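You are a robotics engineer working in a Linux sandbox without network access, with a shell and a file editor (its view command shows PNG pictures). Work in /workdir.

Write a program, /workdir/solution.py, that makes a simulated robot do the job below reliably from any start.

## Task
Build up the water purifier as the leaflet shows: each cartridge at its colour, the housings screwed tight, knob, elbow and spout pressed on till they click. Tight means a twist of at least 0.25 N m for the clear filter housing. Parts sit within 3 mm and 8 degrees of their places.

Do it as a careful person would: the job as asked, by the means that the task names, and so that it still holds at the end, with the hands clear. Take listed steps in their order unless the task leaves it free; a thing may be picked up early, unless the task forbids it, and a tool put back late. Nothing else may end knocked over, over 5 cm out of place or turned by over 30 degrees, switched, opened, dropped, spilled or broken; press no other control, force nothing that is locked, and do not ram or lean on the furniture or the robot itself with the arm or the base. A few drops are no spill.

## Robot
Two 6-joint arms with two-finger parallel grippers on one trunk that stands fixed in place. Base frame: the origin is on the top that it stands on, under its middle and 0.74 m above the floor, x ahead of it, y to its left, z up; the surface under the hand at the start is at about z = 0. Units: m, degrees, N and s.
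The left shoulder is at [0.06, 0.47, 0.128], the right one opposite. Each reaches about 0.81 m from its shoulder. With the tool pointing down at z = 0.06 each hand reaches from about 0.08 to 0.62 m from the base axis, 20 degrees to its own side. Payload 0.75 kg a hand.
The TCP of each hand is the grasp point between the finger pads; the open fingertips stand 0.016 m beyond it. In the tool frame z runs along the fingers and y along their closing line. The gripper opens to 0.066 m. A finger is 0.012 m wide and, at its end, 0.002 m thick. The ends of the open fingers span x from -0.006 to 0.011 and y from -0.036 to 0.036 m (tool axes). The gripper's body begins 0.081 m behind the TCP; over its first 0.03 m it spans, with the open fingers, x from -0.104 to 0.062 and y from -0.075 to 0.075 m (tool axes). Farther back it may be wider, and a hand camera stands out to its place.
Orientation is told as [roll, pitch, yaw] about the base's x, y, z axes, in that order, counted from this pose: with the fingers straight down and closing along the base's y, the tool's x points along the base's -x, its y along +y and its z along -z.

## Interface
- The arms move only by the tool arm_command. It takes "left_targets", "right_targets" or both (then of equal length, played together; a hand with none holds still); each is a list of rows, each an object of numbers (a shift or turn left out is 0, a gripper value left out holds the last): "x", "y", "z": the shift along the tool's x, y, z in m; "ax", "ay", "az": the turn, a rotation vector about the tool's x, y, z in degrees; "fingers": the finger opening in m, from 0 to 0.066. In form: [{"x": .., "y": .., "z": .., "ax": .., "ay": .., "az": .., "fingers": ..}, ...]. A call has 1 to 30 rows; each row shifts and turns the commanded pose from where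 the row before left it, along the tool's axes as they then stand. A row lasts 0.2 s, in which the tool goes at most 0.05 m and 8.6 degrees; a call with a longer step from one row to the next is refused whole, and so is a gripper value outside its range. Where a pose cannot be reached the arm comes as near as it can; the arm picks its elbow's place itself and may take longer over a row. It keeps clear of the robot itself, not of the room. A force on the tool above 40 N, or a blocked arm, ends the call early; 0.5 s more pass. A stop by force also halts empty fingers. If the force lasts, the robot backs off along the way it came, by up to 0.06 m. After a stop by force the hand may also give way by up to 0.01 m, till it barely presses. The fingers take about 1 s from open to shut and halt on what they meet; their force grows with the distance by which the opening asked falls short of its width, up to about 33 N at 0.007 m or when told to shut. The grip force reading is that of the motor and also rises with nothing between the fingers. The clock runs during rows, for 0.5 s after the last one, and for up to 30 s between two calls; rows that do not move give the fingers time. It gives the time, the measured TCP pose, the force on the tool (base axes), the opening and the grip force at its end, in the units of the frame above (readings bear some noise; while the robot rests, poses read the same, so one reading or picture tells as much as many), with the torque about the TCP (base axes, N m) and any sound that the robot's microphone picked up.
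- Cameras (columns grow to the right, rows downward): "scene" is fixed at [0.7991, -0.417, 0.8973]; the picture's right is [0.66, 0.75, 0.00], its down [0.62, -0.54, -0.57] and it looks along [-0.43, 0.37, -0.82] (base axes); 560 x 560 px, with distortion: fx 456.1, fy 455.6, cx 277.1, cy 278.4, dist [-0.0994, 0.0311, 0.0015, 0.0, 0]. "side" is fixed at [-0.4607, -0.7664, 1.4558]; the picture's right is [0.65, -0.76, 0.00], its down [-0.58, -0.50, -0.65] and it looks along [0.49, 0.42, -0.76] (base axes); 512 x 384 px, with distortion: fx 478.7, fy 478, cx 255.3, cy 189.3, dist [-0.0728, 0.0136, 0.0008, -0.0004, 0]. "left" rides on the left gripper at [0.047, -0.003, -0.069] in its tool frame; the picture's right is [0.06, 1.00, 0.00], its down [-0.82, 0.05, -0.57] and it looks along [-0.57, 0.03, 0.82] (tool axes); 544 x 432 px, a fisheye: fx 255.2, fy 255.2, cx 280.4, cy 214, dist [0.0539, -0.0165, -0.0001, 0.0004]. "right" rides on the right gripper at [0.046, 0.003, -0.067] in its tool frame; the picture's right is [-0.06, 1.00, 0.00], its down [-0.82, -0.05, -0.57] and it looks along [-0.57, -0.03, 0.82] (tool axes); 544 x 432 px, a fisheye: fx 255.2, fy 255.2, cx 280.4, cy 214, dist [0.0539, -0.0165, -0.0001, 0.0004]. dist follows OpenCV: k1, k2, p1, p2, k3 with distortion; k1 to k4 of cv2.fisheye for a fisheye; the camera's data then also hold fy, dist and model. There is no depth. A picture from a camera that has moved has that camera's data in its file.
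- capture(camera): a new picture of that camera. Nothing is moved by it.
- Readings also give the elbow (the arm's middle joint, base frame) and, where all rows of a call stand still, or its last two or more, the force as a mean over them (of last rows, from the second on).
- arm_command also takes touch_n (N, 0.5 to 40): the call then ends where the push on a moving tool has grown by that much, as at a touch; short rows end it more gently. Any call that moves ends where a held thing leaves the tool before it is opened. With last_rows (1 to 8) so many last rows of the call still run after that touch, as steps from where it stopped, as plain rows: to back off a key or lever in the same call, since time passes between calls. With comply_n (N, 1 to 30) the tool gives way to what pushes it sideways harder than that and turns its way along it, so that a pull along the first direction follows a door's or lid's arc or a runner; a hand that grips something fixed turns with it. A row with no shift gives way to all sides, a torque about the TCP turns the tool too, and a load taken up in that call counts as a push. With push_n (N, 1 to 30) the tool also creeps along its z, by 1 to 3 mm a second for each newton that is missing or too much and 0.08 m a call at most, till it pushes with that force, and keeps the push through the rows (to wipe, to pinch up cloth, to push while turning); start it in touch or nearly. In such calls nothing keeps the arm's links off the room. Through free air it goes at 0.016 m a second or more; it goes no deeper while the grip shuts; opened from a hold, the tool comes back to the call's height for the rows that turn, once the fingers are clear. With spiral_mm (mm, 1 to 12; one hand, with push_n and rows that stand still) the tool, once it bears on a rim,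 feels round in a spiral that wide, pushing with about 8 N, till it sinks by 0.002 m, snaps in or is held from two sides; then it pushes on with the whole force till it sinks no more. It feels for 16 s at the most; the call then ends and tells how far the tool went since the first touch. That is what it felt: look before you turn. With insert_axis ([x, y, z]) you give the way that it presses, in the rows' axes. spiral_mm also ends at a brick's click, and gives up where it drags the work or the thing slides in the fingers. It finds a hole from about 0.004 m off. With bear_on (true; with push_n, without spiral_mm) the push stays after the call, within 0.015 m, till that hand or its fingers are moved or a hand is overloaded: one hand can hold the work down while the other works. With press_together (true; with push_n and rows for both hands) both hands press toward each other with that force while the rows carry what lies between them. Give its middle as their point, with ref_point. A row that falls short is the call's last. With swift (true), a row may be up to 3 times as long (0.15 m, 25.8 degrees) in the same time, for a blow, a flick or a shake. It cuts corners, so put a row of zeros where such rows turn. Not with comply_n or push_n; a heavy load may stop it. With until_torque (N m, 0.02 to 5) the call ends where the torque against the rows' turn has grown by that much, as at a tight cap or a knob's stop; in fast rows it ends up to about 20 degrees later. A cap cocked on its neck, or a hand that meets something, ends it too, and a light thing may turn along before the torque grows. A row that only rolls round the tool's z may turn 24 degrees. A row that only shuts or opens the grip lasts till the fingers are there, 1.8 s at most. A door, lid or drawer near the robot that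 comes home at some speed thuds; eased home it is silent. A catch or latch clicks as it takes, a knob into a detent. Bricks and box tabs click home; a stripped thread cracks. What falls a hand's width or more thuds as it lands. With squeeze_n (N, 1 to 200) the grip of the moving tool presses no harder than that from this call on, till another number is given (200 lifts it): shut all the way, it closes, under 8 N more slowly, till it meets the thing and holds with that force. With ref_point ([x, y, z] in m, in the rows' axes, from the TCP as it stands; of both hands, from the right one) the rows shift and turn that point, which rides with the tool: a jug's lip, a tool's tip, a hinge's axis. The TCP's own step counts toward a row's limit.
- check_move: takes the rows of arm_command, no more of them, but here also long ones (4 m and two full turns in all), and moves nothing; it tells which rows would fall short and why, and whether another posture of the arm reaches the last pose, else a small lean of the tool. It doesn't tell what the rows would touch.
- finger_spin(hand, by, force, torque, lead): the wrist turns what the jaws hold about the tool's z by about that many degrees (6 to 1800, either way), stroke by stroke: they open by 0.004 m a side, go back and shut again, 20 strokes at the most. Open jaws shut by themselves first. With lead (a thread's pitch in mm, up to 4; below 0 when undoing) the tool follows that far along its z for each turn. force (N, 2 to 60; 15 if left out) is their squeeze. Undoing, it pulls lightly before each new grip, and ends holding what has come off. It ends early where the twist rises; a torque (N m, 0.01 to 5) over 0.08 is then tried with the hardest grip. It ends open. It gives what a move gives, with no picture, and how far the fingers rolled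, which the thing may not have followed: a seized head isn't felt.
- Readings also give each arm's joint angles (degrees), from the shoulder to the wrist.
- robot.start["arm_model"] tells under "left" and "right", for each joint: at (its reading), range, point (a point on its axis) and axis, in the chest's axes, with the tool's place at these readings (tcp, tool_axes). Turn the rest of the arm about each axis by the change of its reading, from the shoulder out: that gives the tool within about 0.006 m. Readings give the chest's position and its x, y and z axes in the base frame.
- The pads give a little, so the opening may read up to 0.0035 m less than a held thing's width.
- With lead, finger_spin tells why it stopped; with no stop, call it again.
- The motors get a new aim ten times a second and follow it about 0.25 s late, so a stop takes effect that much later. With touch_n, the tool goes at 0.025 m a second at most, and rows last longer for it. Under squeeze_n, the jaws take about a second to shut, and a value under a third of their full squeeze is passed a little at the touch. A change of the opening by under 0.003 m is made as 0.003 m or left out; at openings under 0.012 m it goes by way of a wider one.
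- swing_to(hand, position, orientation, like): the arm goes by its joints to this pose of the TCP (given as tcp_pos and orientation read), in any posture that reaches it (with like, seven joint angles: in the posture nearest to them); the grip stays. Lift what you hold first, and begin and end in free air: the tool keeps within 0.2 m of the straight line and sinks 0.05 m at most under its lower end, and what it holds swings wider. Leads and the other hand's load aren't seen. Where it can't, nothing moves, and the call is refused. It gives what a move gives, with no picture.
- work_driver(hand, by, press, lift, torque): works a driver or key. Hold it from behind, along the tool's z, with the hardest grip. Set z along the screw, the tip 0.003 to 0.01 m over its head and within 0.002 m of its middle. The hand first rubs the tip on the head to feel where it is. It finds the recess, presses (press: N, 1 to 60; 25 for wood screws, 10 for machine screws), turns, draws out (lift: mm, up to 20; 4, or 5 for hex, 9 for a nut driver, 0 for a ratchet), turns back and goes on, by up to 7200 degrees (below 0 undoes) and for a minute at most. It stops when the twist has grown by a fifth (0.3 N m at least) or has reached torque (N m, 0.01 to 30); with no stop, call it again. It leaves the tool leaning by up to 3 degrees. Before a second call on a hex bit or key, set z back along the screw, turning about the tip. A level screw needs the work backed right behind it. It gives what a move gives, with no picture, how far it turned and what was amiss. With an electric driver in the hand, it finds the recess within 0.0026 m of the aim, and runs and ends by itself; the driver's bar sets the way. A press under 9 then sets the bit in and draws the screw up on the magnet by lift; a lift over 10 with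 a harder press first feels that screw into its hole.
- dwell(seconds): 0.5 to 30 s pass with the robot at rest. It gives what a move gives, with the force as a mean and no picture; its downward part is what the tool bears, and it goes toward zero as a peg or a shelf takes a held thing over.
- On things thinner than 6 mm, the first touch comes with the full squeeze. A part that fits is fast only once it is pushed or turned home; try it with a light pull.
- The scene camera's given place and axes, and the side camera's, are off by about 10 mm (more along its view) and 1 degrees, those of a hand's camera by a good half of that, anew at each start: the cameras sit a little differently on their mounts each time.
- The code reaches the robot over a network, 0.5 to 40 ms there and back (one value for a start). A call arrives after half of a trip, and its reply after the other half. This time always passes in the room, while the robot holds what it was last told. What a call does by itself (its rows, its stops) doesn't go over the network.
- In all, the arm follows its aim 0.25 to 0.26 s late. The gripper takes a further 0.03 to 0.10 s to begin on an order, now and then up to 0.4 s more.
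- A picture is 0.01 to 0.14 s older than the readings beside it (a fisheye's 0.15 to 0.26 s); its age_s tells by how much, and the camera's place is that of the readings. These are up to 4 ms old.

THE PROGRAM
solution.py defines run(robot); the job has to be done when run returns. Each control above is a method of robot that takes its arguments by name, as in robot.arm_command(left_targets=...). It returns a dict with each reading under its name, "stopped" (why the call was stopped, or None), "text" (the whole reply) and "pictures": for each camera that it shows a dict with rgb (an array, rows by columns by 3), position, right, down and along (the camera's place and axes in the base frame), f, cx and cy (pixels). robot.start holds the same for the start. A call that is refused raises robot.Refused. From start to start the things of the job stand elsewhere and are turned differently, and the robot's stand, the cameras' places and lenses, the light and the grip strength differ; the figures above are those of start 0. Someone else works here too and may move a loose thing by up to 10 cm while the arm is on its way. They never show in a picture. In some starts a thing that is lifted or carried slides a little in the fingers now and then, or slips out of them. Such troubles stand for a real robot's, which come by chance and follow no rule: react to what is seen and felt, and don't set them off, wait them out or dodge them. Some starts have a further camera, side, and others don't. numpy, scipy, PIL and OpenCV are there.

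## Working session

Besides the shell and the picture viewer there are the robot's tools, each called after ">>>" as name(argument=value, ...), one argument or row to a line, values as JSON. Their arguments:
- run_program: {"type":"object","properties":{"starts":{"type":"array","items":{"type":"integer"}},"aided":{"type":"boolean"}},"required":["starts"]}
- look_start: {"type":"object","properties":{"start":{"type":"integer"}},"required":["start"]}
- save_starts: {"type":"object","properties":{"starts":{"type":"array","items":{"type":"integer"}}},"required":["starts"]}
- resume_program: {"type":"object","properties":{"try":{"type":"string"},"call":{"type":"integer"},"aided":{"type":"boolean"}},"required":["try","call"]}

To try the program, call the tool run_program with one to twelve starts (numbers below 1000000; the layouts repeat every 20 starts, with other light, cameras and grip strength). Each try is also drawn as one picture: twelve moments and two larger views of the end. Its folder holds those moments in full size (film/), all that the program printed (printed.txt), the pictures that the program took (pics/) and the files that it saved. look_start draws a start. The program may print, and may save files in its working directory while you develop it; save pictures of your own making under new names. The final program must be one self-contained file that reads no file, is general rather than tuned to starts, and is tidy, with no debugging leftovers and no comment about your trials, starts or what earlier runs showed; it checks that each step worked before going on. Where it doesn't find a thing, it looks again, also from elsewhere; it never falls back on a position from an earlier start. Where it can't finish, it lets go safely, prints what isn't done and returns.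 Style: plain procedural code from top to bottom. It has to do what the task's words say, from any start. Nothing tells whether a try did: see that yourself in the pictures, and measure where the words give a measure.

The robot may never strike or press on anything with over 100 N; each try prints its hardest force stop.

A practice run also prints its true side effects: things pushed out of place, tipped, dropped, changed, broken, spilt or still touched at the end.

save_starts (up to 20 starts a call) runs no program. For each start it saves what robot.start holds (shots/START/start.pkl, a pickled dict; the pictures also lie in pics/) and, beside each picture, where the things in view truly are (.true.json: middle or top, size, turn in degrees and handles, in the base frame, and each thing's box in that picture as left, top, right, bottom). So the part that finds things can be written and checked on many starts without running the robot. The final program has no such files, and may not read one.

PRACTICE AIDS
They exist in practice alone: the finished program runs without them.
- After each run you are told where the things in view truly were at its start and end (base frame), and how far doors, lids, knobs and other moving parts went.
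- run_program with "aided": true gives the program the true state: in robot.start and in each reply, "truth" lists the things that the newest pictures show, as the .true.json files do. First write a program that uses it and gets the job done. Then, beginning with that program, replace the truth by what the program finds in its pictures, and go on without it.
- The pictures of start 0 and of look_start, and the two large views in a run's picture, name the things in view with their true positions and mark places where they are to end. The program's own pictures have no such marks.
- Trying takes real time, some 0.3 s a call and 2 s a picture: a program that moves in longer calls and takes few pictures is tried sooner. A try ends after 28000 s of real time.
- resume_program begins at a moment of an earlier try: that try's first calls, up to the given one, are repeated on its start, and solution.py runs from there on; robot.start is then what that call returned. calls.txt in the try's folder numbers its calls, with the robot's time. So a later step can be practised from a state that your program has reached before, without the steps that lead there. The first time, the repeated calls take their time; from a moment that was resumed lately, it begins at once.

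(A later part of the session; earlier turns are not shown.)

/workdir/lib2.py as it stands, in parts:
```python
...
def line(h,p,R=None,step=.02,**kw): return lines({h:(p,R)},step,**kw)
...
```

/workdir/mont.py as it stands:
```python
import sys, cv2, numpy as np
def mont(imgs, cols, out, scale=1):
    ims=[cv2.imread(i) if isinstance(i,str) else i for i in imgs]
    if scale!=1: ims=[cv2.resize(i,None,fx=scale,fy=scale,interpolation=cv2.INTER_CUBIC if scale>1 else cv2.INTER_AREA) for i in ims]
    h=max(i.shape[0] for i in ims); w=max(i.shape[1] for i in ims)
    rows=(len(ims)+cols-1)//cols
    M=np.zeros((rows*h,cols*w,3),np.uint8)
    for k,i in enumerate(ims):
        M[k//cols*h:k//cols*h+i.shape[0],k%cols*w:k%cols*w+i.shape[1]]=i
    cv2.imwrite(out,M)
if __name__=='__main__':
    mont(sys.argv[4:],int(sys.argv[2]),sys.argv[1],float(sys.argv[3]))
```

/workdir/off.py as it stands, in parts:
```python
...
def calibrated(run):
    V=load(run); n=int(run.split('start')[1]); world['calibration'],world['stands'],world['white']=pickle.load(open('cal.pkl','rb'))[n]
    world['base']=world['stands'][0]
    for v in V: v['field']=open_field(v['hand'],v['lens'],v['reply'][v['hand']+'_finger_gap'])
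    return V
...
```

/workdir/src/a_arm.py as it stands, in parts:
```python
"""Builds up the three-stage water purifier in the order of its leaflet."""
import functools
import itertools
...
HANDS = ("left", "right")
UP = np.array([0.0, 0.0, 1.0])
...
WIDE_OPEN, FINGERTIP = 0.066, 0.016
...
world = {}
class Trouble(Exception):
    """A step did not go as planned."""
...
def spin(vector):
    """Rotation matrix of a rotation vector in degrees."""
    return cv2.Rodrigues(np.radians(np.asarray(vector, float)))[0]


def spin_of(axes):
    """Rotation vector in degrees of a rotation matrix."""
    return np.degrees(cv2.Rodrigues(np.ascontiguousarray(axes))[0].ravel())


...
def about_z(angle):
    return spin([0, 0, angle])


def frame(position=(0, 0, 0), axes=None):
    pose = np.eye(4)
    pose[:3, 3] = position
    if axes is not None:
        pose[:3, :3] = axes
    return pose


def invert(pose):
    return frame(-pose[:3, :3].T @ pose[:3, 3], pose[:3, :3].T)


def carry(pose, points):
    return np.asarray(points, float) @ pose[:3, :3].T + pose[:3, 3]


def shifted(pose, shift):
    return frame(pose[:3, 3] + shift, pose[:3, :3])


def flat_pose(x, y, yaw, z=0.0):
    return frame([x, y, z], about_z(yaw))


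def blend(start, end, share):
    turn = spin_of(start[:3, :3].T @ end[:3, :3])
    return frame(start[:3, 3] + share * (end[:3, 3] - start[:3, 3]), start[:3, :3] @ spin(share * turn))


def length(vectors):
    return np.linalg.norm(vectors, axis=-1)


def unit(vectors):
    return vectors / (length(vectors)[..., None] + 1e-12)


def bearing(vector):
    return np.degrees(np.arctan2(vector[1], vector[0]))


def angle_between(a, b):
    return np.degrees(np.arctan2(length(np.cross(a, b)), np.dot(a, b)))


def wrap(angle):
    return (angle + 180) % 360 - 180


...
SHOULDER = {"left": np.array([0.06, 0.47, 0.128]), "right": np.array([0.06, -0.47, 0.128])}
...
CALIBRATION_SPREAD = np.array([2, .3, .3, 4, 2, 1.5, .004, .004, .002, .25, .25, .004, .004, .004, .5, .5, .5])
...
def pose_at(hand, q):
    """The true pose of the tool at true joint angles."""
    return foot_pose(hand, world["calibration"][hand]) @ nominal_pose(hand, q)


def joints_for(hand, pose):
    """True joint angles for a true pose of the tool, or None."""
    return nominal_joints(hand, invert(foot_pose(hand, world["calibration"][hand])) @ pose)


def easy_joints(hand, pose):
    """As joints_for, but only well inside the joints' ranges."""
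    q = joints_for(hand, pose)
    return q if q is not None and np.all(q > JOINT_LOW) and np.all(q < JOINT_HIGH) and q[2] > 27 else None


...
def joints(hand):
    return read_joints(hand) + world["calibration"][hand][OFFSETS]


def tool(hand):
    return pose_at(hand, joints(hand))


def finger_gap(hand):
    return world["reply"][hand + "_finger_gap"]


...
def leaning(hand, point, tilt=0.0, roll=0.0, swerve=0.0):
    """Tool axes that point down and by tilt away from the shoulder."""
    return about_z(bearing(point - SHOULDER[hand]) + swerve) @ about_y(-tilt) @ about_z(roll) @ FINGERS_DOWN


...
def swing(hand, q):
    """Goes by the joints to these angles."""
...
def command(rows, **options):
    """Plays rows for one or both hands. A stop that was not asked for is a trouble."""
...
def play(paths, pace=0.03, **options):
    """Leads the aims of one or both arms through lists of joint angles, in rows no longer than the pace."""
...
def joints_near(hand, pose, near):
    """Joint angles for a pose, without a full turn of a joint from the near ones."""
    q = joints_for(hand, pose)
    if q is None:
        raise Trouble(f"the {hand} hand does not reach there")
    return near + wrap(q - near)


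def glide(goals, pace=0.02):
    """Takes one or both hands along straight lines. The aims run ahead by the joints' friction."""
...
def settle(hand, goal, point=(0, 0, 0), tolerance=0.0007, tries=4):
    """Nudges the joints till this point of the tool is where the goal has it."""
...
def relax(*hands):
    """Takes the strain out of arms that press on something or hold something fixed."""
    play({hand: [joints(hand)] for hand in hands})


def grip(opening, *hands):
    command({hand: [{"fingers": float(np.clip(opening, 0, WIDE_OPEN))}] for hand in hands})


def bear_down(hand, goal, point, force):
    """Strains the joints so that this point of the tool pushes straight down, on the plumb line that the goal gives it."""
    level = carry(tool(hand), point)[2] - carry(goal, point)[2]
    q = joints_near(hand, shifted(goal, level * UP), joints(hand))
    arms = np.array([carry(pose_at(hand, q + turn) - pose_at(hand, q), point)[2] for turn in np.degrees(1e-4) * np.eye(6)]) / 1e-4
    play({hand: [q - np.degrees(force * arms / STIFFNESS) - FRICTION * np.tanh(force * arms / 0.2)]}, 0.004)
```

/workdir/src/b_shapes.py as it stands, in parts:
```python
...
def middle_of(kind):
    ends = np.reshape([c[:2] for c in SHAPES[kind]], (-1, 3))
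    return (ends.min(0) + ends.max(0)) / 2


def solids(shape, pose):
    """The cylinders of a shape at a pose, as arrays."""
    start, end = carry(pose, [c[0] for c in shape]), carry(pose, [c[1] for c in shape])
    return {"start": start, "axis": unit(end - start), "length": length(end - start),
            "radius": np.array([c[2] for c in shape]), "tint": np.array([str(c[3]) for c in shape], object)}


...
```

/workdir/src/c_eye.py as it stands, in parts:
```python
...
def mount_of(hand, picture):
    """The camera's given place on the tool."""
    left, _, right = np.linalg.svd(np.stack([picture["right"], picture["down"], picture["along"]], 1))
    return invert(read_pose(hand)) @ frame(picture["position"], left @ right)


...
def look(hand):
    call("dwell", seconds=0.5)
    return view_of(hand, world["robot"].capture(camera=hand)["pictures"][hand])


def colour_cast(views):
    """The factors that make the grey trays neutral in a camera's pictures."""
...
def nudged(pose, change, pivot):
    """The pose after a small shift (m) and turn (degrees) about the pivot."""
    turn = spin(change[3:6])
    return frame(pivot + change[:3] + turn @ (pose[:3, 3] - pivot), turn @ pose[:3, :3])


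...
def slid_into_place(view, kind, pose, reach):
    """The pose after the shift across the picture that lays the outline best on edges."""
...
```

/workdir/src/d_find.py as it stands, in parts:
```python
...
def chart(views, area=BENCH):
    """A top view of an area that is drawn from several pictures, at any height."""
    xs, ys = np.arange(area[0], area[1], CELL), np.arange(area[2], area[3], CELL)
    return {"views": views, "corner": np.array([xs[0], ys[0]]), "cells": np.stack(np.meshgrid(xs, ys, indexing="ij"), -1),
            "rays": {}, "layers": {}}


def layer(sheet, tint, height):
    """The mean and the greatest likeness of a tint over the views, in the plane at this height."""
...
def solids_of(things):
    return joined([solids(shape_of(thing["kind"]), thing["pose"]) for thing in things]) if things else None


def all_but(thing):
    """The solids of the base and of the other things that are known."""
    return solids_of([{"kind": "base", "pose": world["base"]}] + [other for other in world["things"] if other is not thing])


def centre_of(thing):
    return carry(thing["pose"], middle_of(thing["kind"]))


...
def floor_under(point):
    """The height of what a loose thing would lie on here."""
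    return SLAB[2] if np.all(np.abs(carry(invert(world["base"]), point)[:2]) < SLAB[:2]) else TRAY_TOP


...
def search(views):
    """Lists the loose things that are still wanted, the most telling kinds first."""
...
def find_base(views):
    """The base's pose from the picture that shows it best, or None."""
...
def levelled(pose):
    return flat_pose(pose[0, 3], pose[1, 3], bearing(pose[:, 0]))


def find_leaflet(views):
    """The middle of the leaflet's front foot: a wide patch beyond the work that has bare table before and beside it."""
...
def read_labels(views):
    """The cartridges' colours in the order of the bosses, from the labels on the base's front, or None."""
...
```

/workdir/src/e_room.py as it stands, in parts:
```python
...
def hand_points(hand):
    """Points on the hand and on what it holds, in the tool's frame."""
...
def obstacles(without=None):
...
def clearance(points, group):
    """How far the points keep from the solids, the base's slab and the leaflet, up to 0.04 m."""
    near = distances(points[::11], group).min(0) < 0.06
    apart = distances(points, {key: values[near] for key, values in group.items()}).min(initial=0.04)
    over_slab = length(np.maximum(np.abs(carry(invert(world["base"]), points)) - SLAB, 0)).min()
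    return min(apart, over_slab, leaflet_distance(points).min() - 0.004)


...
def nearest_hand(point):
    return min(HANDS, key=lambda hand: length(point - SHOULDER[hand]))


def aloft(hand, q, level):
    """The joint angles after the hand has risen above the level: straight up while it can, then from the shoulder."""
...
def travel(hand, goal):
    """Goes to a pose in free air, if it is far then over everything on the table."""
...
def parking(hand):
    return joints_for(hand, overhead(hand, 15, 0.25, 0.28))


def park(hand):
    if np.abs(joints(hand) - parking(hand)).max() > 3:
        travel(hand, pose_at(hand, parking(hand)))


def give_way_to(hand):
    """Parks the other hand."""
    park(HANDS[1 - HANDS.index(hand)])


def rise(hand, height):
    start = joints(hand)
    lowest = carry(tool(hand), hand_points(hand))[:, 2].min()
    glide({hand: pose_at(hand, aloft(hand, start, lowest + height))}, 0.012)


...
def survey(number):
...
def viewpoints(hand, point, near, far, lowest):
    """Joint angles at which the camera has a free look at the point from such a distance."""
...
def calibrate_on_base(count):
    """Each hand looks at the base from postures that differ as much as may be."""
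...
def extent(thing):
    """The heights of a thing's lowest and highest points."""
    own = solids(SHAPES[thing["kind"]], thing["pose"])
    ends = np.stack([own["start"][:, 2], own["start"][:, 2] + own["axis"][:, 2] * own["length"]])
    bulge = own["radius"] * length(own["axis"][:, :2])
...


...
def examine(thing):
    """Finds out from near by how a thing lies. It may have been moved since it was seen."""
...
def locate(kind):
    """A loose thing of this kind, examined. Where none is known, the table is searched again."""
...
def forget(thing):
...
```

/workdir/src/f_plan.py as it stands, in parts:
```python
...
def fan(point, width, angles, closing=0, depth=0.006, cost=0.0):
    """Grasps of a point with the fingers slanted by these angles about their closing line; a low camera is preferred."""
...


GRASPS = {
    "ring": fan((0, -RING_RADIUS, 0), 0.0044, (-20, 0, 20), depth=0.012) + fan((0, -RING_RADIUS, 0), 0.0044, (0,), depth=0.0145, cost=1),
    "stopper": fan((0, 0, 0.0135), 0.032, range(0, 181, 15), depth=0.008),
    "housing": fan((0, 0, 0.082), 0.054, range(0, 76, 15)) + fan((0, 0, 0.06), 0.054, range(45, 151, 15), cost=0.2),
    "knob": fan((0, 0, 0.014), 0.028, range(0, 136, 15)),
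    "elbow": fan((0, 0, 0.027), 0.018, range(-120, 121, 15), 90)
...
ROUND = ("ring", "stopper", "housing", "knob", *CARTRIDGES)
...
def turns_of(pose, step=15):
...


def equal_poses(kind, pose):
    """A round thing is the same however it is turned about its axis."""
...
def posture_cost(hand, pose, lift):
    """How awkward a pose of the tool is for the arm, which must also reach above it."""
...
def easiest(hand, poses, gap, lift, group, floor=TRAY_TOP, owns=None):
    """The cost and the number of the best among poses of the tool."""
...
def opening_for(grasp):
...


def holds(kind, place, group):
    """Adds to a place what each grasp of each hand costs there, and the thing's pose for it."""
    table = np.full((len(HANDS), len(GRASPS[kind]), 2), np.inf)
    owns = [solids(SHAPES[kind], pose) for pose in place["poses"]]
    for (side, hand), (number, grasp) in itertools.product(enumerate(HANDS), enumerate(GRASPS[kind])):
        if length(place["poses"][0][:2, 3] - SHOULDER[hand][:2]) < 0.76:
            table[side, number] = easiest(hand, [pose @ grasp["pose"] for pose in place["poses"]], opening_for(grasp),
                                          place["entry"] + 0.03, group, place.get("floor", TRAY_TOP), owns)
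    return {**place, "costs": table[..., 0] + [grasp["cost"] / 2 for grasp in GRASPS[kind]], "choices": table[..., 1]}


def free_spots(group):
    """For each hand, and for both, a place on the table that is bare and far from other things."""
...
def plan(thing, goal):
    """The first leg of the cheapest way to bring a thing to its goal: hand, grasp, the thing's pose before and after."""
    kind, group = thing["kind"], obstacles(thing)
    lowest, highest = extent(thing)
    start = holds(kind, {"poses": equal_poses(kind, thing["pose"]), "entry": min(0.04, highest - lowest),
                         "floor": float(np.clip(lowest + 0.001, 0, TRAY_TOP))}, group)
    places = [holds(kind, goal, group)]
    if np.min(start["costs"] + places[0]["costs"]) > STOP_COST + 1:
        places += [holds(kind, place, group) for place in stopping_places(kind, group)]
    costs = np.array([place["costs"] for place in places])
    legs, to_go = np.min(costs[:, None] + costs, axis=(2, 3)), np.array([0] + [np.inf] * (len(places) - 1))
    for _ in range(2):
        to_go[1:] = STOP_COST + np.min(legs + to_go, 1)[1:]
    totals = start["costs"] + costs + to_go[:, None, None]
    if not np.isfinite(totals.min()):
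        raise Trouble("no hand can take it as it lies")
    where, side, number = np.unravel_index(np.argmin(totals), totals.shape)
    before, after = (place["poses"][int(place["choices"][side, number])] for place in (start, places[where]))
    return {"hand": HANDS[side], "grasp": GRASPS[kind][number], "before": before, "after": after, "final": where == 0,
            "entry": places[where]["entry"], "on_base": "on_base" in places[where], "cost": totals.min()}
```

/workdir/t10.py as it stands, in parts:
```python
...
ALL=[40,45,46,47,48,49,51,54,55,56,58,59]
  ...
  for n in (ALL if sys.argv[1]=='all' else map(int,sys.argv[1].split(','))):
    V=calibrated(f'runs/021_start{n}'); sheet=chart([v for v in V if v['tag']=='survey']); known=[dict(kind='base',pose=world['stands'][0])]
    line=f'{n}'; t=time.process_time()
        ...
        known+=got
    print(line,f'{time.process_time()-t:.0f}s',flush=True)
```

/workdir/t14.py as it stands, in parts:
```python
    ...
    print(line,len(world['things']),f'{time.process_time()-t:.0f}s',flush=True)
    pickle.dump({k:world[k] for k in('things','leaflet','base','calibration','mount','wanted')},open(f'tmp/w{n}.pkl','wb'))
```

```bash
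cd /workdir && python3 - <<'E'
s=open('src/f_plan.py').read()
s=s.replace('''    owns = [solids(SHAPES[kind], pose) for pose in place["poses"]]
    for (side, hand), (number, grasp) in itertools.product(enumerate(HANDS), enumerate(GRASPS[kind])):
        if length(place["poses"][0][:2, 3] - SHOULDER[hand][:2]) < 0.76:
            table[side, number] = easiest(hand, [pose @ grasp["pose"] for pose in place["poses"]], opening_for(grasp),
                                          place["entry"] + 0.03, group, place.get("floor", TRAY_TOP), owns)
''','''    owns, first = [solids(SHAPES[kind], pose) for pose in place["poses"]], place["poses"][0]
    top = extent({"kind": kind, "pose": first})[1]
    for (side, hand), (number, grasp) in itertools.product(enumerate(HANDS), enumerate(GRASPS[kind])):
        if length(first[:2, 3] - SHOULDER[hand][:2]) < 0.76:
            lift = max(place["entry"], top - carry(first, grasp["point"])[2]) + 0.025
            table[side, number] = easiest(hand, [pose @ grasp["pose"] for pose in place["poses"]], opening_for(grasp),
                                          lift, group, place.get("floor", TRAY_TOP), owns)
''')
s=s.replace('''    lowest, highest = extent(thing)
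    start = holds(kind, {"poses": equal_poses(kind, thing["pose"]), "entry": min(0.04, highest - lowest),
                         "floor": float(np.clip(lowest + 0.001, 0, TRAY_TOP))}, group)
''','''    floor = float(np.clip(extent(thing)[0] + 0.001, 0, TRAY_TOP))
    start = holds(kind, {"poses": equal_poses(kind, thing["pose"]), "entry": 0.015, "floor": floor}, group)
''')
s=s.replace("0.054, range","0.056, range")
open('src/f_plan.py','w').write(s)
E
cat > src/g_base.py <<'E'


# ---------------------------------------------------------------- bringing the base within reach

def refit_base(view, others=None):
    """The base's pose as this view shows it."""
    for guess in (world["base"], slid_into_place(view, "base", world["base"], 40)):
        found = fit("base", guess, [view], [0.005, 0.005, 0.001, 0.3, 0.3, 2], (8, 5, 3, 2, 2), others)
        if found["share"] > 0.6 and found["support"] > 20:
            world["base"] = levelled(found["pose"])
            return found["pose"]
    raise Trouble("the base is not where it was")


def seek_base():
    """Looks where the base should be, and over the whole table if it is not there."""
    hand, middle = nearest_hand(world["base"][:3, 3]), carry(world["base"], [0, 0, 0.04])
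    give_way_to(hand)
    postures = viewpoints(hand, middle, 0.25, 0.35, CRUISE + 0.01)
    costs = [length(q - joints(hand)) / 100 - 3 * unit(pose_at(hand, q)[:3, 3] - middle)[2] for q in postures]
    travel(hand, pose_at(hand, postures[np.argmin(costs)]))
    try:
        refit_base(look(hand))
    except Trouble:
        world["base"] = find_base_anywhere()[0]


def find_base_anywhere():
    views = []
    for number in range(len(ROUNDS)):
        views += survey(number)
        world.setdefault("white", {hand: colour_cast([view for view in views if view["hand"] == hand]) for hand in HANDS})
        found = find_base(views)
        if found is not None:
            return found, views
    raise Trouble("the base is not to be found")


def choose_places():
    """Where the base has room to turn, and where both hands can work on it, its front toward the parts that go there."""
    sheet = world["sheet"]
    cells = np.dstack([sheet["cells"], np.zeros(sheet["cells"].shape[:2])])[::2, ::2].reshape(-1, 3)
    own = np.all(np.abs(carry(invert(world["base"]), cells)) < SLAB + 0.012, 1)
    taken = cells[(layer(sheet, "wood", 0)[1][::2, ::2].ravel() < 0.5) & ~own & (np.abs(cells[:, 1]) < 0.28)]
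    fronts = [centre_of(thing)[1] for thing in world["things"] if thing["kind"] in ("housing", "knob", "elbow", "spout")]
    front, back, facing = ("left", "right", 180) if sum(fronts) > 0 else ("right", "left", 0)

    def awkwardness(pose):
        bosses, ports = carry(pose, [(*at, 0) for at in BOSSES])[:, :2], carry(pose, [(*at, 0) for at in (INLET, OUTLET)])[:, :2]
        from_front, from_back = (length(bosses - SHOULDER[hand][:2]) for hand in (front, back))
        beyond = [np.minimum(from_front, from_back).max() - 0.53, 2 * (0.165 - length(bosses).min()), (from_front.max() - 0.57) / 2,
                  (from_back.max() - 0.56) / 2, (length(ports - SHOULDER[front][:2]).max() - 0.53) / 2]
        covered = np.sum(np.all(np.abs(carry(invert(pose), taken)) < SLAB + 0.008, 1))
        return 100 * np.maximum(beyond, 0).sum() + covered / 80 + abs(pose[1, 0]) + abs(pose[1, 3])

    work = min((flat_pose(x, y, facing + yaw) for x in np.arange(0.23, 0.305, 0.01) for y in np.arange(-0.1, 0.105, 0.01)
                for yaw in range(-15, 16, 5)), key=awkwardness)
    turning = min((np.array([x, y, 0]) for x in np.arange(0.22, 0.345, 0.01) for y in np.arange(-0.1, 0.105, 0.005)),
                  key=lambda spot: np.sum(length(taken - spot) < length(SLAB[:2]) + 0.004) / 500 + length(spot - work[:3, 3]))
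    return turning, work


def base_apart(pose, other):
    """About how far the end bosses are from one pose of the base to another."""
    return length(pose[:2, 3] - other[:2, 3]) + 0.09 * np.radians(abs(wrap(bearing(pose[:, 0]) - bearing(other[:, 0]))))


def base_path(turning, work):
    corners = [world["base"], work]
    if angle_between(world["base"][:3, 0], work[:3, 0]) > 25:
        corners[1:1] = frame(turning, world["base"][:3, :3]), frame(turning, work[:3, :3])
    return [corners[0]] + [blend(a, b, share) for a, b in zip(corners, corners[1:])
                           for share in np.linspace(0, 1, int(base_apart(a, b) / 0.02) + 2)[1:]]


def boss_holds(hand, path):
    """Ways to hold a boss, each with how many poses of the path the arm can follow and what that costs."""
    group, found = obstacles(), []
    for boss, closing, grasp in itertools.product(BOSSES, range(0, 360, 15), fan((0, 0, 0.0385), 0.0466, (15, 30, 45), depth=0.012)):
        hold, costs, roll = flat_pose(*boss, closing) @ grasp["pose"], [], None
        for pose in path:
            cost = posture_cost(hand, pose @ hold, 0.025 if costs else 0.07)
            q = joints_for(hand, pose @ hold)
            if cost > 2.2 or (costs and abs(q[5] - roll) > 90) or clearance(carry(pose @ hold, HAND_BODY), group) < 0.015:
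                break
            costs, roll = costs + [cost], q[5]
        if len(costs) > 1:
            found.append({"hold": hold, "boss": boss, "count": len(costs), "cost": np.mean(costs) + grasp["cost"] + 2 * (boss[0] == 0)})
    return found


def plan_drag(path):
    """A hold for each hand, and the part of the path along which they can take the base."""
    pairs = [pair for pair in itertools.product(*(boss_holds(hand, path) for hand in HANDS)) if pair[0]["boss"] != pair[1]["boss"]]
    for pair in sorted(pairs, key=lambda pair: sum(way["cost"] for way in pair) - 0.5 * min(way["count"] for way in pair)):
        left, right = (carry(way["hold"], HAND_BODY[::3]) for way in pair)
        count = min(way["count"] for way in pair)
        uncrossed = all(carry(pose, left.mean(0))[1] > carry(pose, right.mean(0))[1] for pose in path[:count])
        if uncrossed and length(left[:, None] - right).min() > 0.035:
            return {hand: way["hold"] for hand, way in zip(HANDS, pair)}, path[1:count]
    raise Trouble("the hands cannot take hold of the base")


def drag(holding, path):
    """Both hands take a boss, bear part of the base's weight and slide it along the path."""
    grip(WIDE_OPEN, *HANDS)
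    for hand in HANDS:
        above = shifted(world["base"] @ holding[hand], 0.07 * UP)
        aside = shifted(above, 0.08 * unit(SHOULDER[hand] * [1, 1, 0] - above[:3, 3] * [1, 1, 0]) + 0.06 * UP)
        travel(hand, aside if easy_joints(hand, aside) is not None else above)
    glide({hand: shifted(world["base"] @ holding[hand], 0.06 * UP) for hand in HANDS})
    refit_base(look(HANDS[0]))
    glide({hand: shifted(world["base"] @ holding[hand], 0.025 * UP) for hand in HANDS})
    glide({hand: world["base"] @ holding[hand] for hand in HANDS}, 0.01)
    for hand in HANDS:
        settle(hand, world["base"] @ holding[hand], tolerance=0.002, tries=2)
    grip(0, *HANDS)
    held = {hand: invert(world["base"]) @ tool(hand) for hand in HANDS}
    try:
        if any(abs(finger_gap(hand) - 0.0455) > 0.004 for hand in HANDS):
            raise Trouble("a hand has missed its boss")
        play({hand: [joints_for(hand, shifted(tool(hand), 0.02 * UP))] for hand in HANDS}, 0.005)
        for _ in range(2 * len(path) + 3):
            while len(path) > 1 and base_apart(world["base"], path[0]) < 0.028:
                path = path[1:]
            missing = base_apart(world["base"], path[0])
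            if missing < 0.006:
                break
            step = blend(world["base"], path[0], min(1, 0.04 / missing)) @ invert(world["base"])
            goals = {hand: step @ frame(tool(hand)[:3, 3], (world["base"] @ held[hand])[:3, :3]) for hand in HANDS}
            play({hand: [joints_near(hand, goals[hand], joints(hand)) + world["aim"][hand] - joints(hand)] for hand in HANDS}, 0.012)
            (left, right), (left_now, right_now) = (held[hand][:3, 3] for hand in HANDS), (tool(hand)[:3, 3] for hand in HANDS)
            axes = about_z(bearing(left_now - right_now) - bearing(left - right))
            world["base"] = levelled(frame((left_now + right_now - axes @ (left + right)) / 2, axes))
    finally:
        relax(*HANDS)
        grip(WIDE_OPEN, *HANDS)
        glide({hand: shifted(tool(hand), 0.05 * UP) for hand in HANDS})
        glide({hand: shifted(tool(hand), 0.07 * unit(SHOULDER[hand] * [1, 1, 0] - tool(hand)[:3, 3] * [1, 1, 0]) + 0.04 * UP)
               for hand in HANDS})


def bring_base():
    turning, work = choose_places()
    for _ in range(7):
        if length(world["base"][:2, 3] - work[:2, 3]) < 0.011 and angle_between(world["base"][:3, 0], work[:3, 0]) < 5:
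            return
        try:
            drag(*plan_drag(base_path(turning, work)))
        except Trouble as trouble:
            print("moving the base:", trouble)
        seek_base()
E
cat > src/h_job.py <<'E'


# ---------------------------------------------------------------- picking up and putting down

def pick(thing, leg):
    hand, grasp, kind = leg["hand"], leg["grasp"], thing["kind"]
    give_way_to(hand)
    grip(opening_for(grasp), hand)
    hover = max(0.035, extent(thing)[1] - carry(leg["before"], grasp["point"])[2] + 0.025)
    travel(hand, shifted(leg["before"] @ grasp["pose"], hover * UP))
    found = fit(kind, leg["before"], [look(hand)], [0.002, 0.002, 0.0007, 1, 1, 2], (6, 4, 2, 2), all_but(thing))
    if found["share"] < 0.55 * thing["share"]:
        raise Trouble("it is no longer where it was seen")
    goal = found["pose"] @ grasp["pose"]
    glide({hand: shifted(goal, (hover - 0.012) * UP)})
    settle(hand, shifted(goal, (hover - 0.012) * UP), tolerance=0.0015, tries=2)
    glide({hand: goal}, 0.008)
    settle(hand, goal, tolerance=0.001, tries=3)
    in_hand = invert(tool(hand)) @ found["pose"]
    grip(0, hand)
    closing, point = in_hand[:3, :3] @ grasp["pose"][:3, 1], carry(in_hand, grasp["point"])
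    squaring = unit(np.cross(closing, [0, 1, 0])) * angle_between(closing, np.array([0, 1, 0]))
    world["held"][hand] = {"kind": kind, "grasp": grasp, "resting": True, "failures": thing.get("failures", 0),
                           "in_hand": nudged(in_hand, np.array([0, -point[1], 0, *squaring]), point)}
    forget(thing)
    check_hold(hand)
    rise(hand, 0.03)
    world["held"][hand]["resting"] = False


def still_held(hand):
    width = world["held"][hand]["grasp"]["width"]
    return abs(finger_gap(hand) - width) < min(0.0045, 0.55 * width)


def check_hold(hand):
    if not still_held(hand):
        raise Trouble("it is not between the fingers as it should be")


def load_of(hand):
    load = world["held"][hand]
    return {"kind": load["kind"], "pose": tool(hand) @ load["in_hand"], "merit": 1.0, "failures": load["failures"]}


def refit_load(hand, view):
    """Sees how the held thing sits in the fingers now; it may have slid."""
    load, pose, others = load_of(hand), tool(hand), all_but(None)
    spread = [0.002, 0.001, 0.002, 5, 5, 3] if load["kind"] == "ring" else [0.002, 0.0007, 0.002, 1, 3, 1]
    found = [fit(load["kind"], shifted(load["pose"], -slide * UP), [view], spread, (6, 4, 3, 2), others, pose[:3, :3])
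             for slide in (0, 0.005, 0.01)]
    best = found[int(np.argmax([result["share"] - 0.03 * number for number, result in enumerate(found)]))]
    if best["share"] > 0.5 and best["support"] > 12:
        world["held"][hand]["in_hand"] = invert(pose) @ best["pose"]


def foot_of(hand):
    """The held thing's origin, in the tool's frame."""
    return world["held"][hand]["in_hand"][:3, 3]


def line_up(leg):
    """Brings the held thing to just above its place. Gives the tool's pose for that place."""
    hand, load, place = leg["hand"], world["held"][leg["hand"]], leg["after"]
    seat = invert(world["base"]) @ place
    travel(hand, shifted(place @ invert(load["in_hand"]), (leg["entry"] + 0.022) * UP))
    for number in range(4):
        view = look(hand)
        check_hold(hand)
        refit_load(hand, view)
        if leg["on_base"]:
            place = refit_base(view, solids_of([load_of(hand)])) @ seat
        goal = place @ invert(load["in_hand"])
        above = shifted(goal, (leg["entry"] + 0.005) * UP)
        missing = length(carry(above, foot_of(hand)) - carry(tool(hand), foot_of(hand)))
        if missing > 0.003:
            glide({hand: above}, 0.008)
        settle(hand, above, foot_of(hand))
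        if missing < 0.003 or not leg["on_base"]:
            break
    leg["after"] = world["base"] @ seat
    return goal


def height_over(hand, goal):
    return (carry(tool(hand), foot_of(hand)) - carry(goal, foot_of(hand)))[2]


def lower(leg):
    """Lowers the held thing into its place; where it catches on a rim, it feels round for the way in."""
    hand = leg["hand"]
    for _ in range(3):
        goal = line_up(leg)
        if leg["entry"] > 0.03:
            glide({hand: shifted(goal, 0.007 * UP)}, 0.012)
            settle(hand, shifted(goal, 0.007 * UP), foot_of(hand))
        glide({hand: shifted(goal, -0.001 * UP)}, 0.004)
        if height_over(hand, goal) > 0.005:
            relax(hand)
            command({hand: [{}, {}]}, push_n=8, spiral_mm=4, insert_axis=(-tool(hand)[2, :3]).tolist())
        check_hold(hand)
        if height_over(hand, goal) < 0.005:
            world["held"][hand]["resting"] = True
            return goal
        rise(hand, leg["entry"] + 0.01 - min(height_over(hand, goal), leg["entry"]))
    raise Trouble("it does not go into its place")


def release(hand):
    """Opens the fingers and lifts them clear. Gives the thing as it should now lie."""
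    thing, opening = load_of(hand), max(opening_for(world["held"][hand]["grasp"]) - 0.003, finger_gap(hand) + 0.007)
    del world["held"][hand]
    world["things"].append(thing)
    relax(hand)
    grip(opening, hand)
    rise(hand, max(0.03, extent(thing)[1] + 0.015 - carry(tool(hand), hand_points(hand))[:, 2].min()))
    return thing


def put_aside(hand):
    """Sets the held thing down on a bare spot, turned as it is."""
    spot = min(free_spots(obstacles()), key=lambda spot: length(spot - SHOULDER[hand]))
    load, turn = load_of(hand), bearing(spot - SHOULDER[hand]) - bearing(tool(hand)[:3, 3] - SHOULDER[hand])
    foot = np.append(centre_of(load)[:2], min(extent(load)[0], carry(tool(hand), hand_points(hand))[:, 2].min()))
    goal = frame(spot + 0.002 * UP, about_z(turn)) @ shifted(tool(hand), -foot)
    travel(hand, shifted(goal, 0.03 * UP))
    glide({hand: goal}, 0.006)


def let_go(hand):
    """Leaves the hand empty and clear, whatever state it is in."""
    load = world["held"].get(hand)
    with contextlib.suppress(Trouble):
        if load and not load["resting"] and still_held(hand):
            rise(hand, 0.02)
            put_aside(hand)
    with contextlib.suppress(Trouble):
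        if load:
            dropped = not load["resting"] and not still_held(hand)
            thing = release(hand)
            if dropped:
                thing["pose"] = shifted(thing["pose"], (floor_under(centre_of(thing)) - extent(thing)[0]) * UP)
        else:
            relax(hand)
            if world["reply"][hand + "_finger_force"] > 10 and finger_gap(hand) > 0.002:
                grip(finger_gap(hand) + 0.012, hand)
            rise(hand, 0.04)


def fetch(kind, seats, entry):
    """Picks up a thing of this kind, so held that it can go to one of the seats; on the way it may be put down and taken anew."""
    for _ in range(4):
        thing = locate(kind)
        thing["failures"] = thing.get("failures", 0) + 1
        leg = plan(thing, {"poses": [world["base"] @ seat for seat in seats], "entry": entry, "on_base": True})
        pick(thing, leg)
        if leg["final"]:
            return leg
        lower(leg)
        release(leg["hand"]).update(failures=thing["failures"] - 1, merit=2.0)
    raise Trouble("it cannot be taken the right way round")


# ---------------------------------------------------------------- fitting the parts

def tool_over(point, hands, gap, tilts, rolls):
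    """The hand and pose that suit best to bring the fingertips down on a point."""
    options = []
    for hand in hands:
        slants = [leaning(hand, point, tilt, roll) for tilt in tilts for roll in rolls]
        poses = [frame(point - axes @ (0, 0, FINGERTIP), axes) for axes in slants]
        cost, number = easiest(hand, [shifted(pose, 0.004 * UP) for pose in poses], gap, 0.03, obstacles())
        options.append((cost, hand, poses[number]))
    cost, hand, pose = min(options, key=lambda option: option[0])
    if not np.isfinite(cost):
        raise Trouble("no hand reaches it from above")
    return hand, pose


def fit_ring(seat):
    """The ring is offered aslant, hooked behind the boss, drawn toward the fingers and let fall."""
    wall = np.array([0, -RING_RADIUS, 0])
    offer = frame(wall + [0, 0.003, BOSS_TOP + 0.0055 - seat[2, 3]], spin([-10, 0, 0])) @ frame(-wall)
    leg = fetch("ring", [pose @ offer for pose in turns_of(seat)], 0.018)
    hand, goal = leg["hand"], line_up(leg)
    glide({hand: goal}, 0.004)
    settle(hand, goal, foot_of(hand), tries=2)
    world["held"][hand]["resting"] = True
    glide({hand: shifted(goal, -0.005 * leg["after"][:3, 1] * [1, 1, 0])}, 0.002)
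    return hand, release(hand)


def fit_cartridge(colour, seat):
    leg = fetch(colour, turns_of(seat), 0.0135)
    lower(leg)
    return leg["hand"], release(leg["hand"])


def fit_stopper(seat):
    """The stopper is set into the cartridge and pushed home with the shut fingers."""
    leg = fetch("stopper", turns_of(shifted(seat, 0.0045 * UP)), 0.004)
    lower(leg)
    stopper = release(leg["hand"])
    stopper["pose"] = world["base"] @ seat
    hand, pose = tool_over(carry(stopper["pose"], [0, 0, 0.018]), [leg["hand"]], 0, (0, 10, 20, 30), range(-150, 151, 30))
    goal, tips = shifted(pose, -0.004 * pose[:3, 0]), np.array([0.004, 0, FINGERTIP])
    grip(0, hand)
    travel(hand, shifted(goal, 0.02 * UP))
    glide({hand: shifted(goal, 0.009 * UP)})
    settle(hand, shifted(goal, 0.009 * UP), tips, 0.0015, 2)
    glide({hand: goal}, 0.004)
    for force in (10, 18, 24):
        bear_down(hand, goal, tips, force)
    relax(hand)
    rise(hand, 0.035)
    grip(WIDE_OPEN, hand)
    return hand, stopper


def screw_tight(housing, seat):
    """Turns a housing down from above, stroke by stroke, slowly toward the end, till the wrist feels it tight."""
    turned, tight = 0.0, False
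    hand = nearest_hand(centre_of(housing))
    give_way_to(hand)
    grip(WIDE_OPEN, hand)
    for stroke in range(7):
        point = carry(world["base"] @ seat, [0, 0, 0.096 + max(0, THREAD - PITCH * turned / 360)])
        start = frame(point, leaning(hand, point, 0, 150))
        if stroke == 0:
            travel(hand, shifted(start, 0.042 * UP))
            refit_base(look(hand), solids_of([housing]))
            start[:2, 3] = (world["base"] @ seat)[:2, 3]
            settle(hand, shifted(start, 0.04 * UP), tolerance=0.0015, tries=2)
            glide({hand: start}, 0.008)
        else:
            swing(hand, joints_for(hand, start))
        settle(hand, start, tolerance=0.001, tries=3)
        grip(0, hand)
        if abs(finger_gap(hand) - 0.055) > 0.004:
            raise Trouble("the fingers have missed the housing")
        rate, first = 6 if turned < 750 else 2, joints(hand)[5]
        for _ in range(300 // (25 * rate)):
            tight = bool(command({hand: [{"az": rate, "z": 1.2 * PITCH * rate / 360}] * 25}, until_torque=0.3)["stopped"])
            if tight:
                break
        for _ in range(14 if tight else 0):
            tight = command({hand: [{"az": 1.0}]})[hand + "_wrist_torque"][2] > TIGHT
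            if tight:
                break
        turned += wrap(joints(hand)[5] - first - 150) + 150
        swing(hand, joints(hand))
        grip(WIDE_OPEN, hand)
        if tight:
            rise(hand, 0.05)
            return hand
    raise Trouble("the housing does not get tight")


def fit_housing(seat):
    leg = fetch("housing", turns_of(shifted(seat, THREAD * UP)), 0.097)
    lower(leg)
    housing = release(leg["hand"])
    return screw_tight(housing, seat), housing


def fit_snap(kind, seat):
    """A part that is pressed on till it clicks."""
    offer = shifted(seat, 0.002 * UP)
    leg = fetch(kind, turns_of(offer) if kind in ROUND else [offer], 0.012)
    hand = leg["hand"]
    world["heard"].clear()
    goal = lower(leg)
    for force in (8, 14, 18, 22, 26, 30):
        if clicked():
            break
        bear_down(hand, goal, foot_of(hand), force)
    thing = release(hand)
    if not clicked():
        raise Trouble("it did not click")
    return hand, thing


def clicked():
    return any(word in sound for sound in world["heard"] for word in ("snap", "click"))


def sits_right(kind, pose, seat):
    off = invert(seat) @ pose
    turn = angle_between(off[:3, 2], UP) if kind in ROUND else length(spin_of(off[:3, :3]))
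    return length(carry(off, middle_of(kind)) - middle_of(kind)) < 0.0028 and turn < 7


def confirm(hand, thing, seat):
    """Looks whether a part sits in its seat: first from where the hand is, in doubt from two more sides."""
    kind, view = thing["kind"], look(hand)
    thing["pose"] = refit_base(view, solids_of([thing])) @ seat
    found = fit(kind, thing["pose"], [view], [0.002, 0.002, 0.003, 3, 3, 5], (8, 5, 3, 2), all_but(thing))
    if found["share"] > LEAST_SHARE.get(kind, 0.6) and sits_right(kind, found["pose"], thing["pose"]):
        return
    if not (examine(thing) and sits_right(kind, thing["pose"], world["base"] @ seat)):
        raise Trouble("it does not sit right")


def build_on(name, kind, seat):
    """Fits one part, with further tries where one goes wrong."""
    world["begun"] = kind
    for _ in range(6):
        try:
            if kind in CARTRIDGES:
                hand, thing = fit_cartridge(kind, seat)
            elif kind in ("knob", "elbow", "spout"):
                hand, thing = fit_snap(kind, seat)
            else:
                hand, thing = {"ring": fit_ring, "stopper": fit_stopper, "housing": fit_housing}[kind](seat)
            confirm(hand, thing, seat)
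            forget(thing)
            world["wanted"][kind] -= 1
            world["fitted"] += [(*carry(seat, ends), radius, tint if kind == "housing" else None)
                                for *ends, radius, tint in (FLAT_RING if kind == "ring" else SHAPES[kind])]
            return
        except Trouble as trouble:
            print(f"{name}: {trouble}")
            for hand in HANDS:
                if np.abs(joints(hand) - parking(hand)).max() > 3:
                    let_go(hand)
            with contextlib.suppress(Trouble):
                seek_base()
    raise Trouble("it could not be fitted")


# ---------------------------------------------------------------- the job

PITCH, THREAD, TIGHT = 0.003, 0.010, 0.42    # of a housing: pitch and length of its thread, and the twist at which it is left


def steps(colours):
    """The leaflet's steps: name, kind of part and its seat on the base."""
    def on_bosses(name, kinds, height):
        return [(f"{name} {number + 1}", kind, frame([*boss, height])) for number, (kind, boss) in enumerate(zip(kinds, BOSSES))]

    return (on_bosses("sealing ring", ["ring"] * 3, 0.0322) + on_bosses("cartridge", colours, 0.0445)
            + on_bosses("stopper", ["stopper"] * 3, 0.122) + on_bosses("housing", ["housing"] * 3, 0.034)
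            + [("knob", "knob", frame([*STEM, 0.034])), ("elbow", "elbow", frame([*INLET, PLUG_SEAT])),
               ("spout", "spout", frame([*OUTLET, PLUG_SEAT]))])


def begin(robot):
    world.clear()
    world.update(robot=robot, reply=robot.start, calibration={hand: np.zeros(len(CALIBRATION_SPREAD)) for hand in HANDS},
                 heard=[], held={}, things=[], fitted=[], decoys=[], sightings=[], stands=[], begun=None,
                 base=flat_pose(0.35, 0, 0), leaflet=(0.5, 0),
                 wanted={**dict.fromkeys(POSTURES, 1), "ring": 3, "stopper": 3, "housing": 3})
    world["mount"] = {hand: mount_of(hand, robot.start["pictures"][hand]) for hand in HANDS}
    world["aim"] = {hand: joints(hand) for hand in HANDS}
    for hand in sorted(HANDS, key=lambda hand: -abs(tool(hand)[1, 3])):
        swing(hand, aloft(hand, joints(hand), CRUISE + 0.03))
        swing(hand, parking(hand))


def prepare():
    """Finds the base, calibrates the arms on it, brings it within reach and finds the parts. Gives the labels' colours."""
    for _ in range(3):
        try:
            world["base"], views = find_base_anywhere()
            world["leaflet"] = find_leaflet(views)
            calibrate_on_base(10)
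            world["leaflet"] = find_leaflet(views)
            search(views)
            bring_base()
            views = calibrate_on_base(4) + survey(0)
            search(views[8:])
            colours = read_labels(views)
            if colours:
                return colours
        except Trouble as trouble:
            print("getting ready:", trouble)
    raise Trouble("the base could not be set up")


def run(robot):
    to_do = steps(CARTRIDGES)
    try:
        begin(robot)
        to_do = steps(prepare())
        while to_do:
            build_on(*to_do[0])
            to_do.pop(0)
    except Trouble as trouble:
        print("Stopped:", trouble)
    for hand in HANDS:
        with contextlib.suppress(Trouble):
            park(hand)
    print("Not done: " + ", ".join(name for name, _, _ in to_do) if to_do else "The purifier is built up.")
E
sed -i 's/^import functools/import contextlib\nimport functools/' src/a_arm.py
cat > t15.py <<'E'
from off import *
from t10 import ALL
for n in (ALL if sys.argv[1]=='all' else map(int,sys.argv[1].split(','))):
    V=calibrated(f'runs/021_start{n}'); S=[v for v in V if v['tag']=='survey']; world.update(pickle.load(open(f'tmp/w{n}.pkl','rb')),decoys=[],sheet=chart(S))
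    t=time.process_time(); turning,work=choose_places(); line=f"{n} from {world['base'][:2,3]} {bearing(world['base'][:,0]):.0f} turn {turning[:2]} work {work[:2,3]} {bearing(work[:,0]):.0f} |"
    for i in range(5):
        if base_apart(world['base'],work)<.005: break
        P=base_path(turning,work)
        try: H,p=plan_drag(P)
        except Trouble as e: line+=' FAIL'; break
        line+=f" {len(p)}/{len(P)-1}"+str([(round(H[h][0,3],2),round(np.degrees(np.arccos(-H[h][2,2])))) for h in HANDS]); world['base']=p[-1]
    print(line.replace('np.float64',''),f'{time.process_time()-t:.0f}s',flush=True)
    world['base']=work; line='   '
    for name,kind,seat in steps(CARTRIDGES):
        T=[x for x in world['things'] if x['kind']==kind]
        if not T: line+=f' {kind}:none'; continue
        x=max(T,key=lambda x:x['merit']); t=time.process_time()
        if kind=='ring':
            wall=np.array([0,-RING_RADIUS,0]); offer=frame(wall+[0,0.003,BOSS_TOP+0.0055-seat[2,3]],spin([-10,0,0]))@frame(-wall); seats=[p@offer for p in turns_of(seat)]
        else:
            o=shifted(seat,UP*dict(stopper=.0045,housing=.01).get(kind,.002)); seats=turns_of(o) if kind in ROUND else [o]
        line+=f' {kind[:3]}{x["rank"]}:'
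        for i in range(4):
            try: leg=plan(x,dict(poses=[work@s for s in seats],entry=dict(housing=.097,stopper=.004).get(kind,.014),on_base=True))
            except Trouble: line+='FAIL'; break
            tl=lambda p: round(np.degrees(np.arccos(-(p@leg['grasp']['pose'])[2,2])))
            line+=f"{leg['hand'][0]}{tl(leg['before'])}>{tl(leg['after'])}"+(f"({leg['cost']:.1f})" if i==0 else '')+('' if leg['final'] else 'P,' if leg['on_base'] else ',')
            if leg['final']: break
            x['pose']=leg['after']
        if time.process_time()-t>3: line+=f'[{time.process_time()-t:.0f}s]'
        forget(x); world['fitted']+=[(*carry(seat,ends),radius,None) for *ends,radius,tint in (FLAT_RING if kind=='ring' else SHAPES[kind])]
    print(line,flush=True)
E
(timeout 550 python3 t15.py 40,45,46 > tmp/o1 2>&1 & timeout 550 python3 t15.py 51,55,58 > tmp/o2 2>&1; wait); cat tmp/o1 tmp/o2
```

```text
40 from [0.445 0.028] -91 turn [0.25  0.015] work [ 0.25 -0.  ] -5 | 18/18[((-0.09), 15), ((0.09), 15)] 1s
    rin0:l1>10(2.9) rin0:l1>10(2.9) rin0:l1>10(2.9) whi0:l1>0(0.3) bla0:l0>0(0.3) ora0:l0>0(0.3) sto0:l1>0(0.9) sto0:l14>15(1.1) sto0:l1>0(0.9) hou0:r16>15(0.6) hou0:r15>15(0.7) hou1:r45>45(2.2) kno0:r15>15(1.3) elb2:r28>60(9.7)P,r15>15[3s] spo0:r3>0(0.5)
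45 from [ 0.383 -0.049] 2 turn [ 0.23 -0.05] work [ 0.25 -0.  ] -5 | 8/8[((-0.09), 15), ((0.09), 15)] 1s
    rin0:l1>10(3.0) rin0:l1>10(2.9) rin0:l1>10(2.9) whi0:l0>0(0.4) bla0:l1>0(0.4) ora0:l1>0(0.3) sto0:l2>0(0.9) sto0:l12>15(1.0) sto1:l8>30(1.2) hou1:r35>60(3.3) hou1:r34>60(2.8) hou1:r33>60(2.8) kno0:r14>15(1.4) elb2:r32>60(7.5)P,r15>15[3s] spo0:r3>0(0.4)
46 from [0.341 0.031] -95 turn [0.25  0.015] work [ 0.25 -0.  ] -5 | 14/14[((-0.09), 15), ((0.09), 15)] 2s
    rin0:l1>10(2.9) rin0:l0>10(2.9) rin0:l1>10(2.9) whi0:l0>0(0.3) bla0:l0>0(0.5) ora0:l0>0(0.3) sto0:l15>15(1.5) sto0:l1>0(0.9) sto0:l0>0(0.9) hou0:r16>15(0.6) hou1:r48>45(3.2) hou1:r32>60(2.8) kno0:r14>15(1.1) elb2:FAIL spo0:r3>0(0.5)
51 from [0.33  0.032] 57 turn [0.25  0.015] work [ 0.25 -0.  ] -5 | 11/11[((0.09), 15), ((-0.09), 15)] 2s
    rin0:l1>10(2.9) rin0:l1>10(2.9) rin0:l1>10(2.9) whi0:l0>0(0.2) bla0:l1>0(0.4) ora0:l1>0(0.3) sto0:l2>0(0.9) sto0:l2>0(0.9) sto0:l0>0(0.9) hou1:r15>15(5.6),r45>45 hou0:r15>15(0.8) hou1:r14>15(6.5),r45>45 kno0:r14>15(1.2) elb2:r14>15(13.9),r30>60P,r15>15[6s] spo0:r4>0(0.5)
55 from [0.316 0.003] -165 turn [ 0.25 -0.01] work [ 0.25 -0.  ] -5 | 18/18[((-0.09), 15), ((0.09), 15)] 2s
    rin0:l1>10(2.9) rin0:l1>10(2.9) rin0:l0>10(2.9) whi0:l1>0(0.3) bla0:l1>0(0.4) ora0:l0>0(0.3) sto0:l2>0(0.9) sto0:l0>0(0.9) sto0:l2>0(0.9) hou0:r15>15(0.7) hou0:r16>15(0.7) hou1:r15>15(6.2),r45>45 kno0:r15>15(1.1) elb2:r28>30(14.4),r30>60P,r15>15[6s] spo0:r3>0(0.5)
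58 from [0.336 0.066] 5 turn [0.25  0.015] work [ 0.25 -0.  ] -5 | 7/7[((0.09), 15), ((-0.09), 15)] 1s
    rin0:l0>10(3.0) rin0:l1>10(2.9) rin0:l1>10(2.9) whi0:l0>0(0.3) bla0:l0>0(0.4) ora0:l0>0(0.3) sto0:l1>0(0.9) sto0:l0>0(0.9) sto0:l1>0(0.9) hou1:r45>45(4.0) hou1:r29>60(5.1) hou1:r33>60(3.1) kno0:r14>15(1.5) elb2:r32>60(8.1)P,r15>15 spo0:r3>0(0.5)
```

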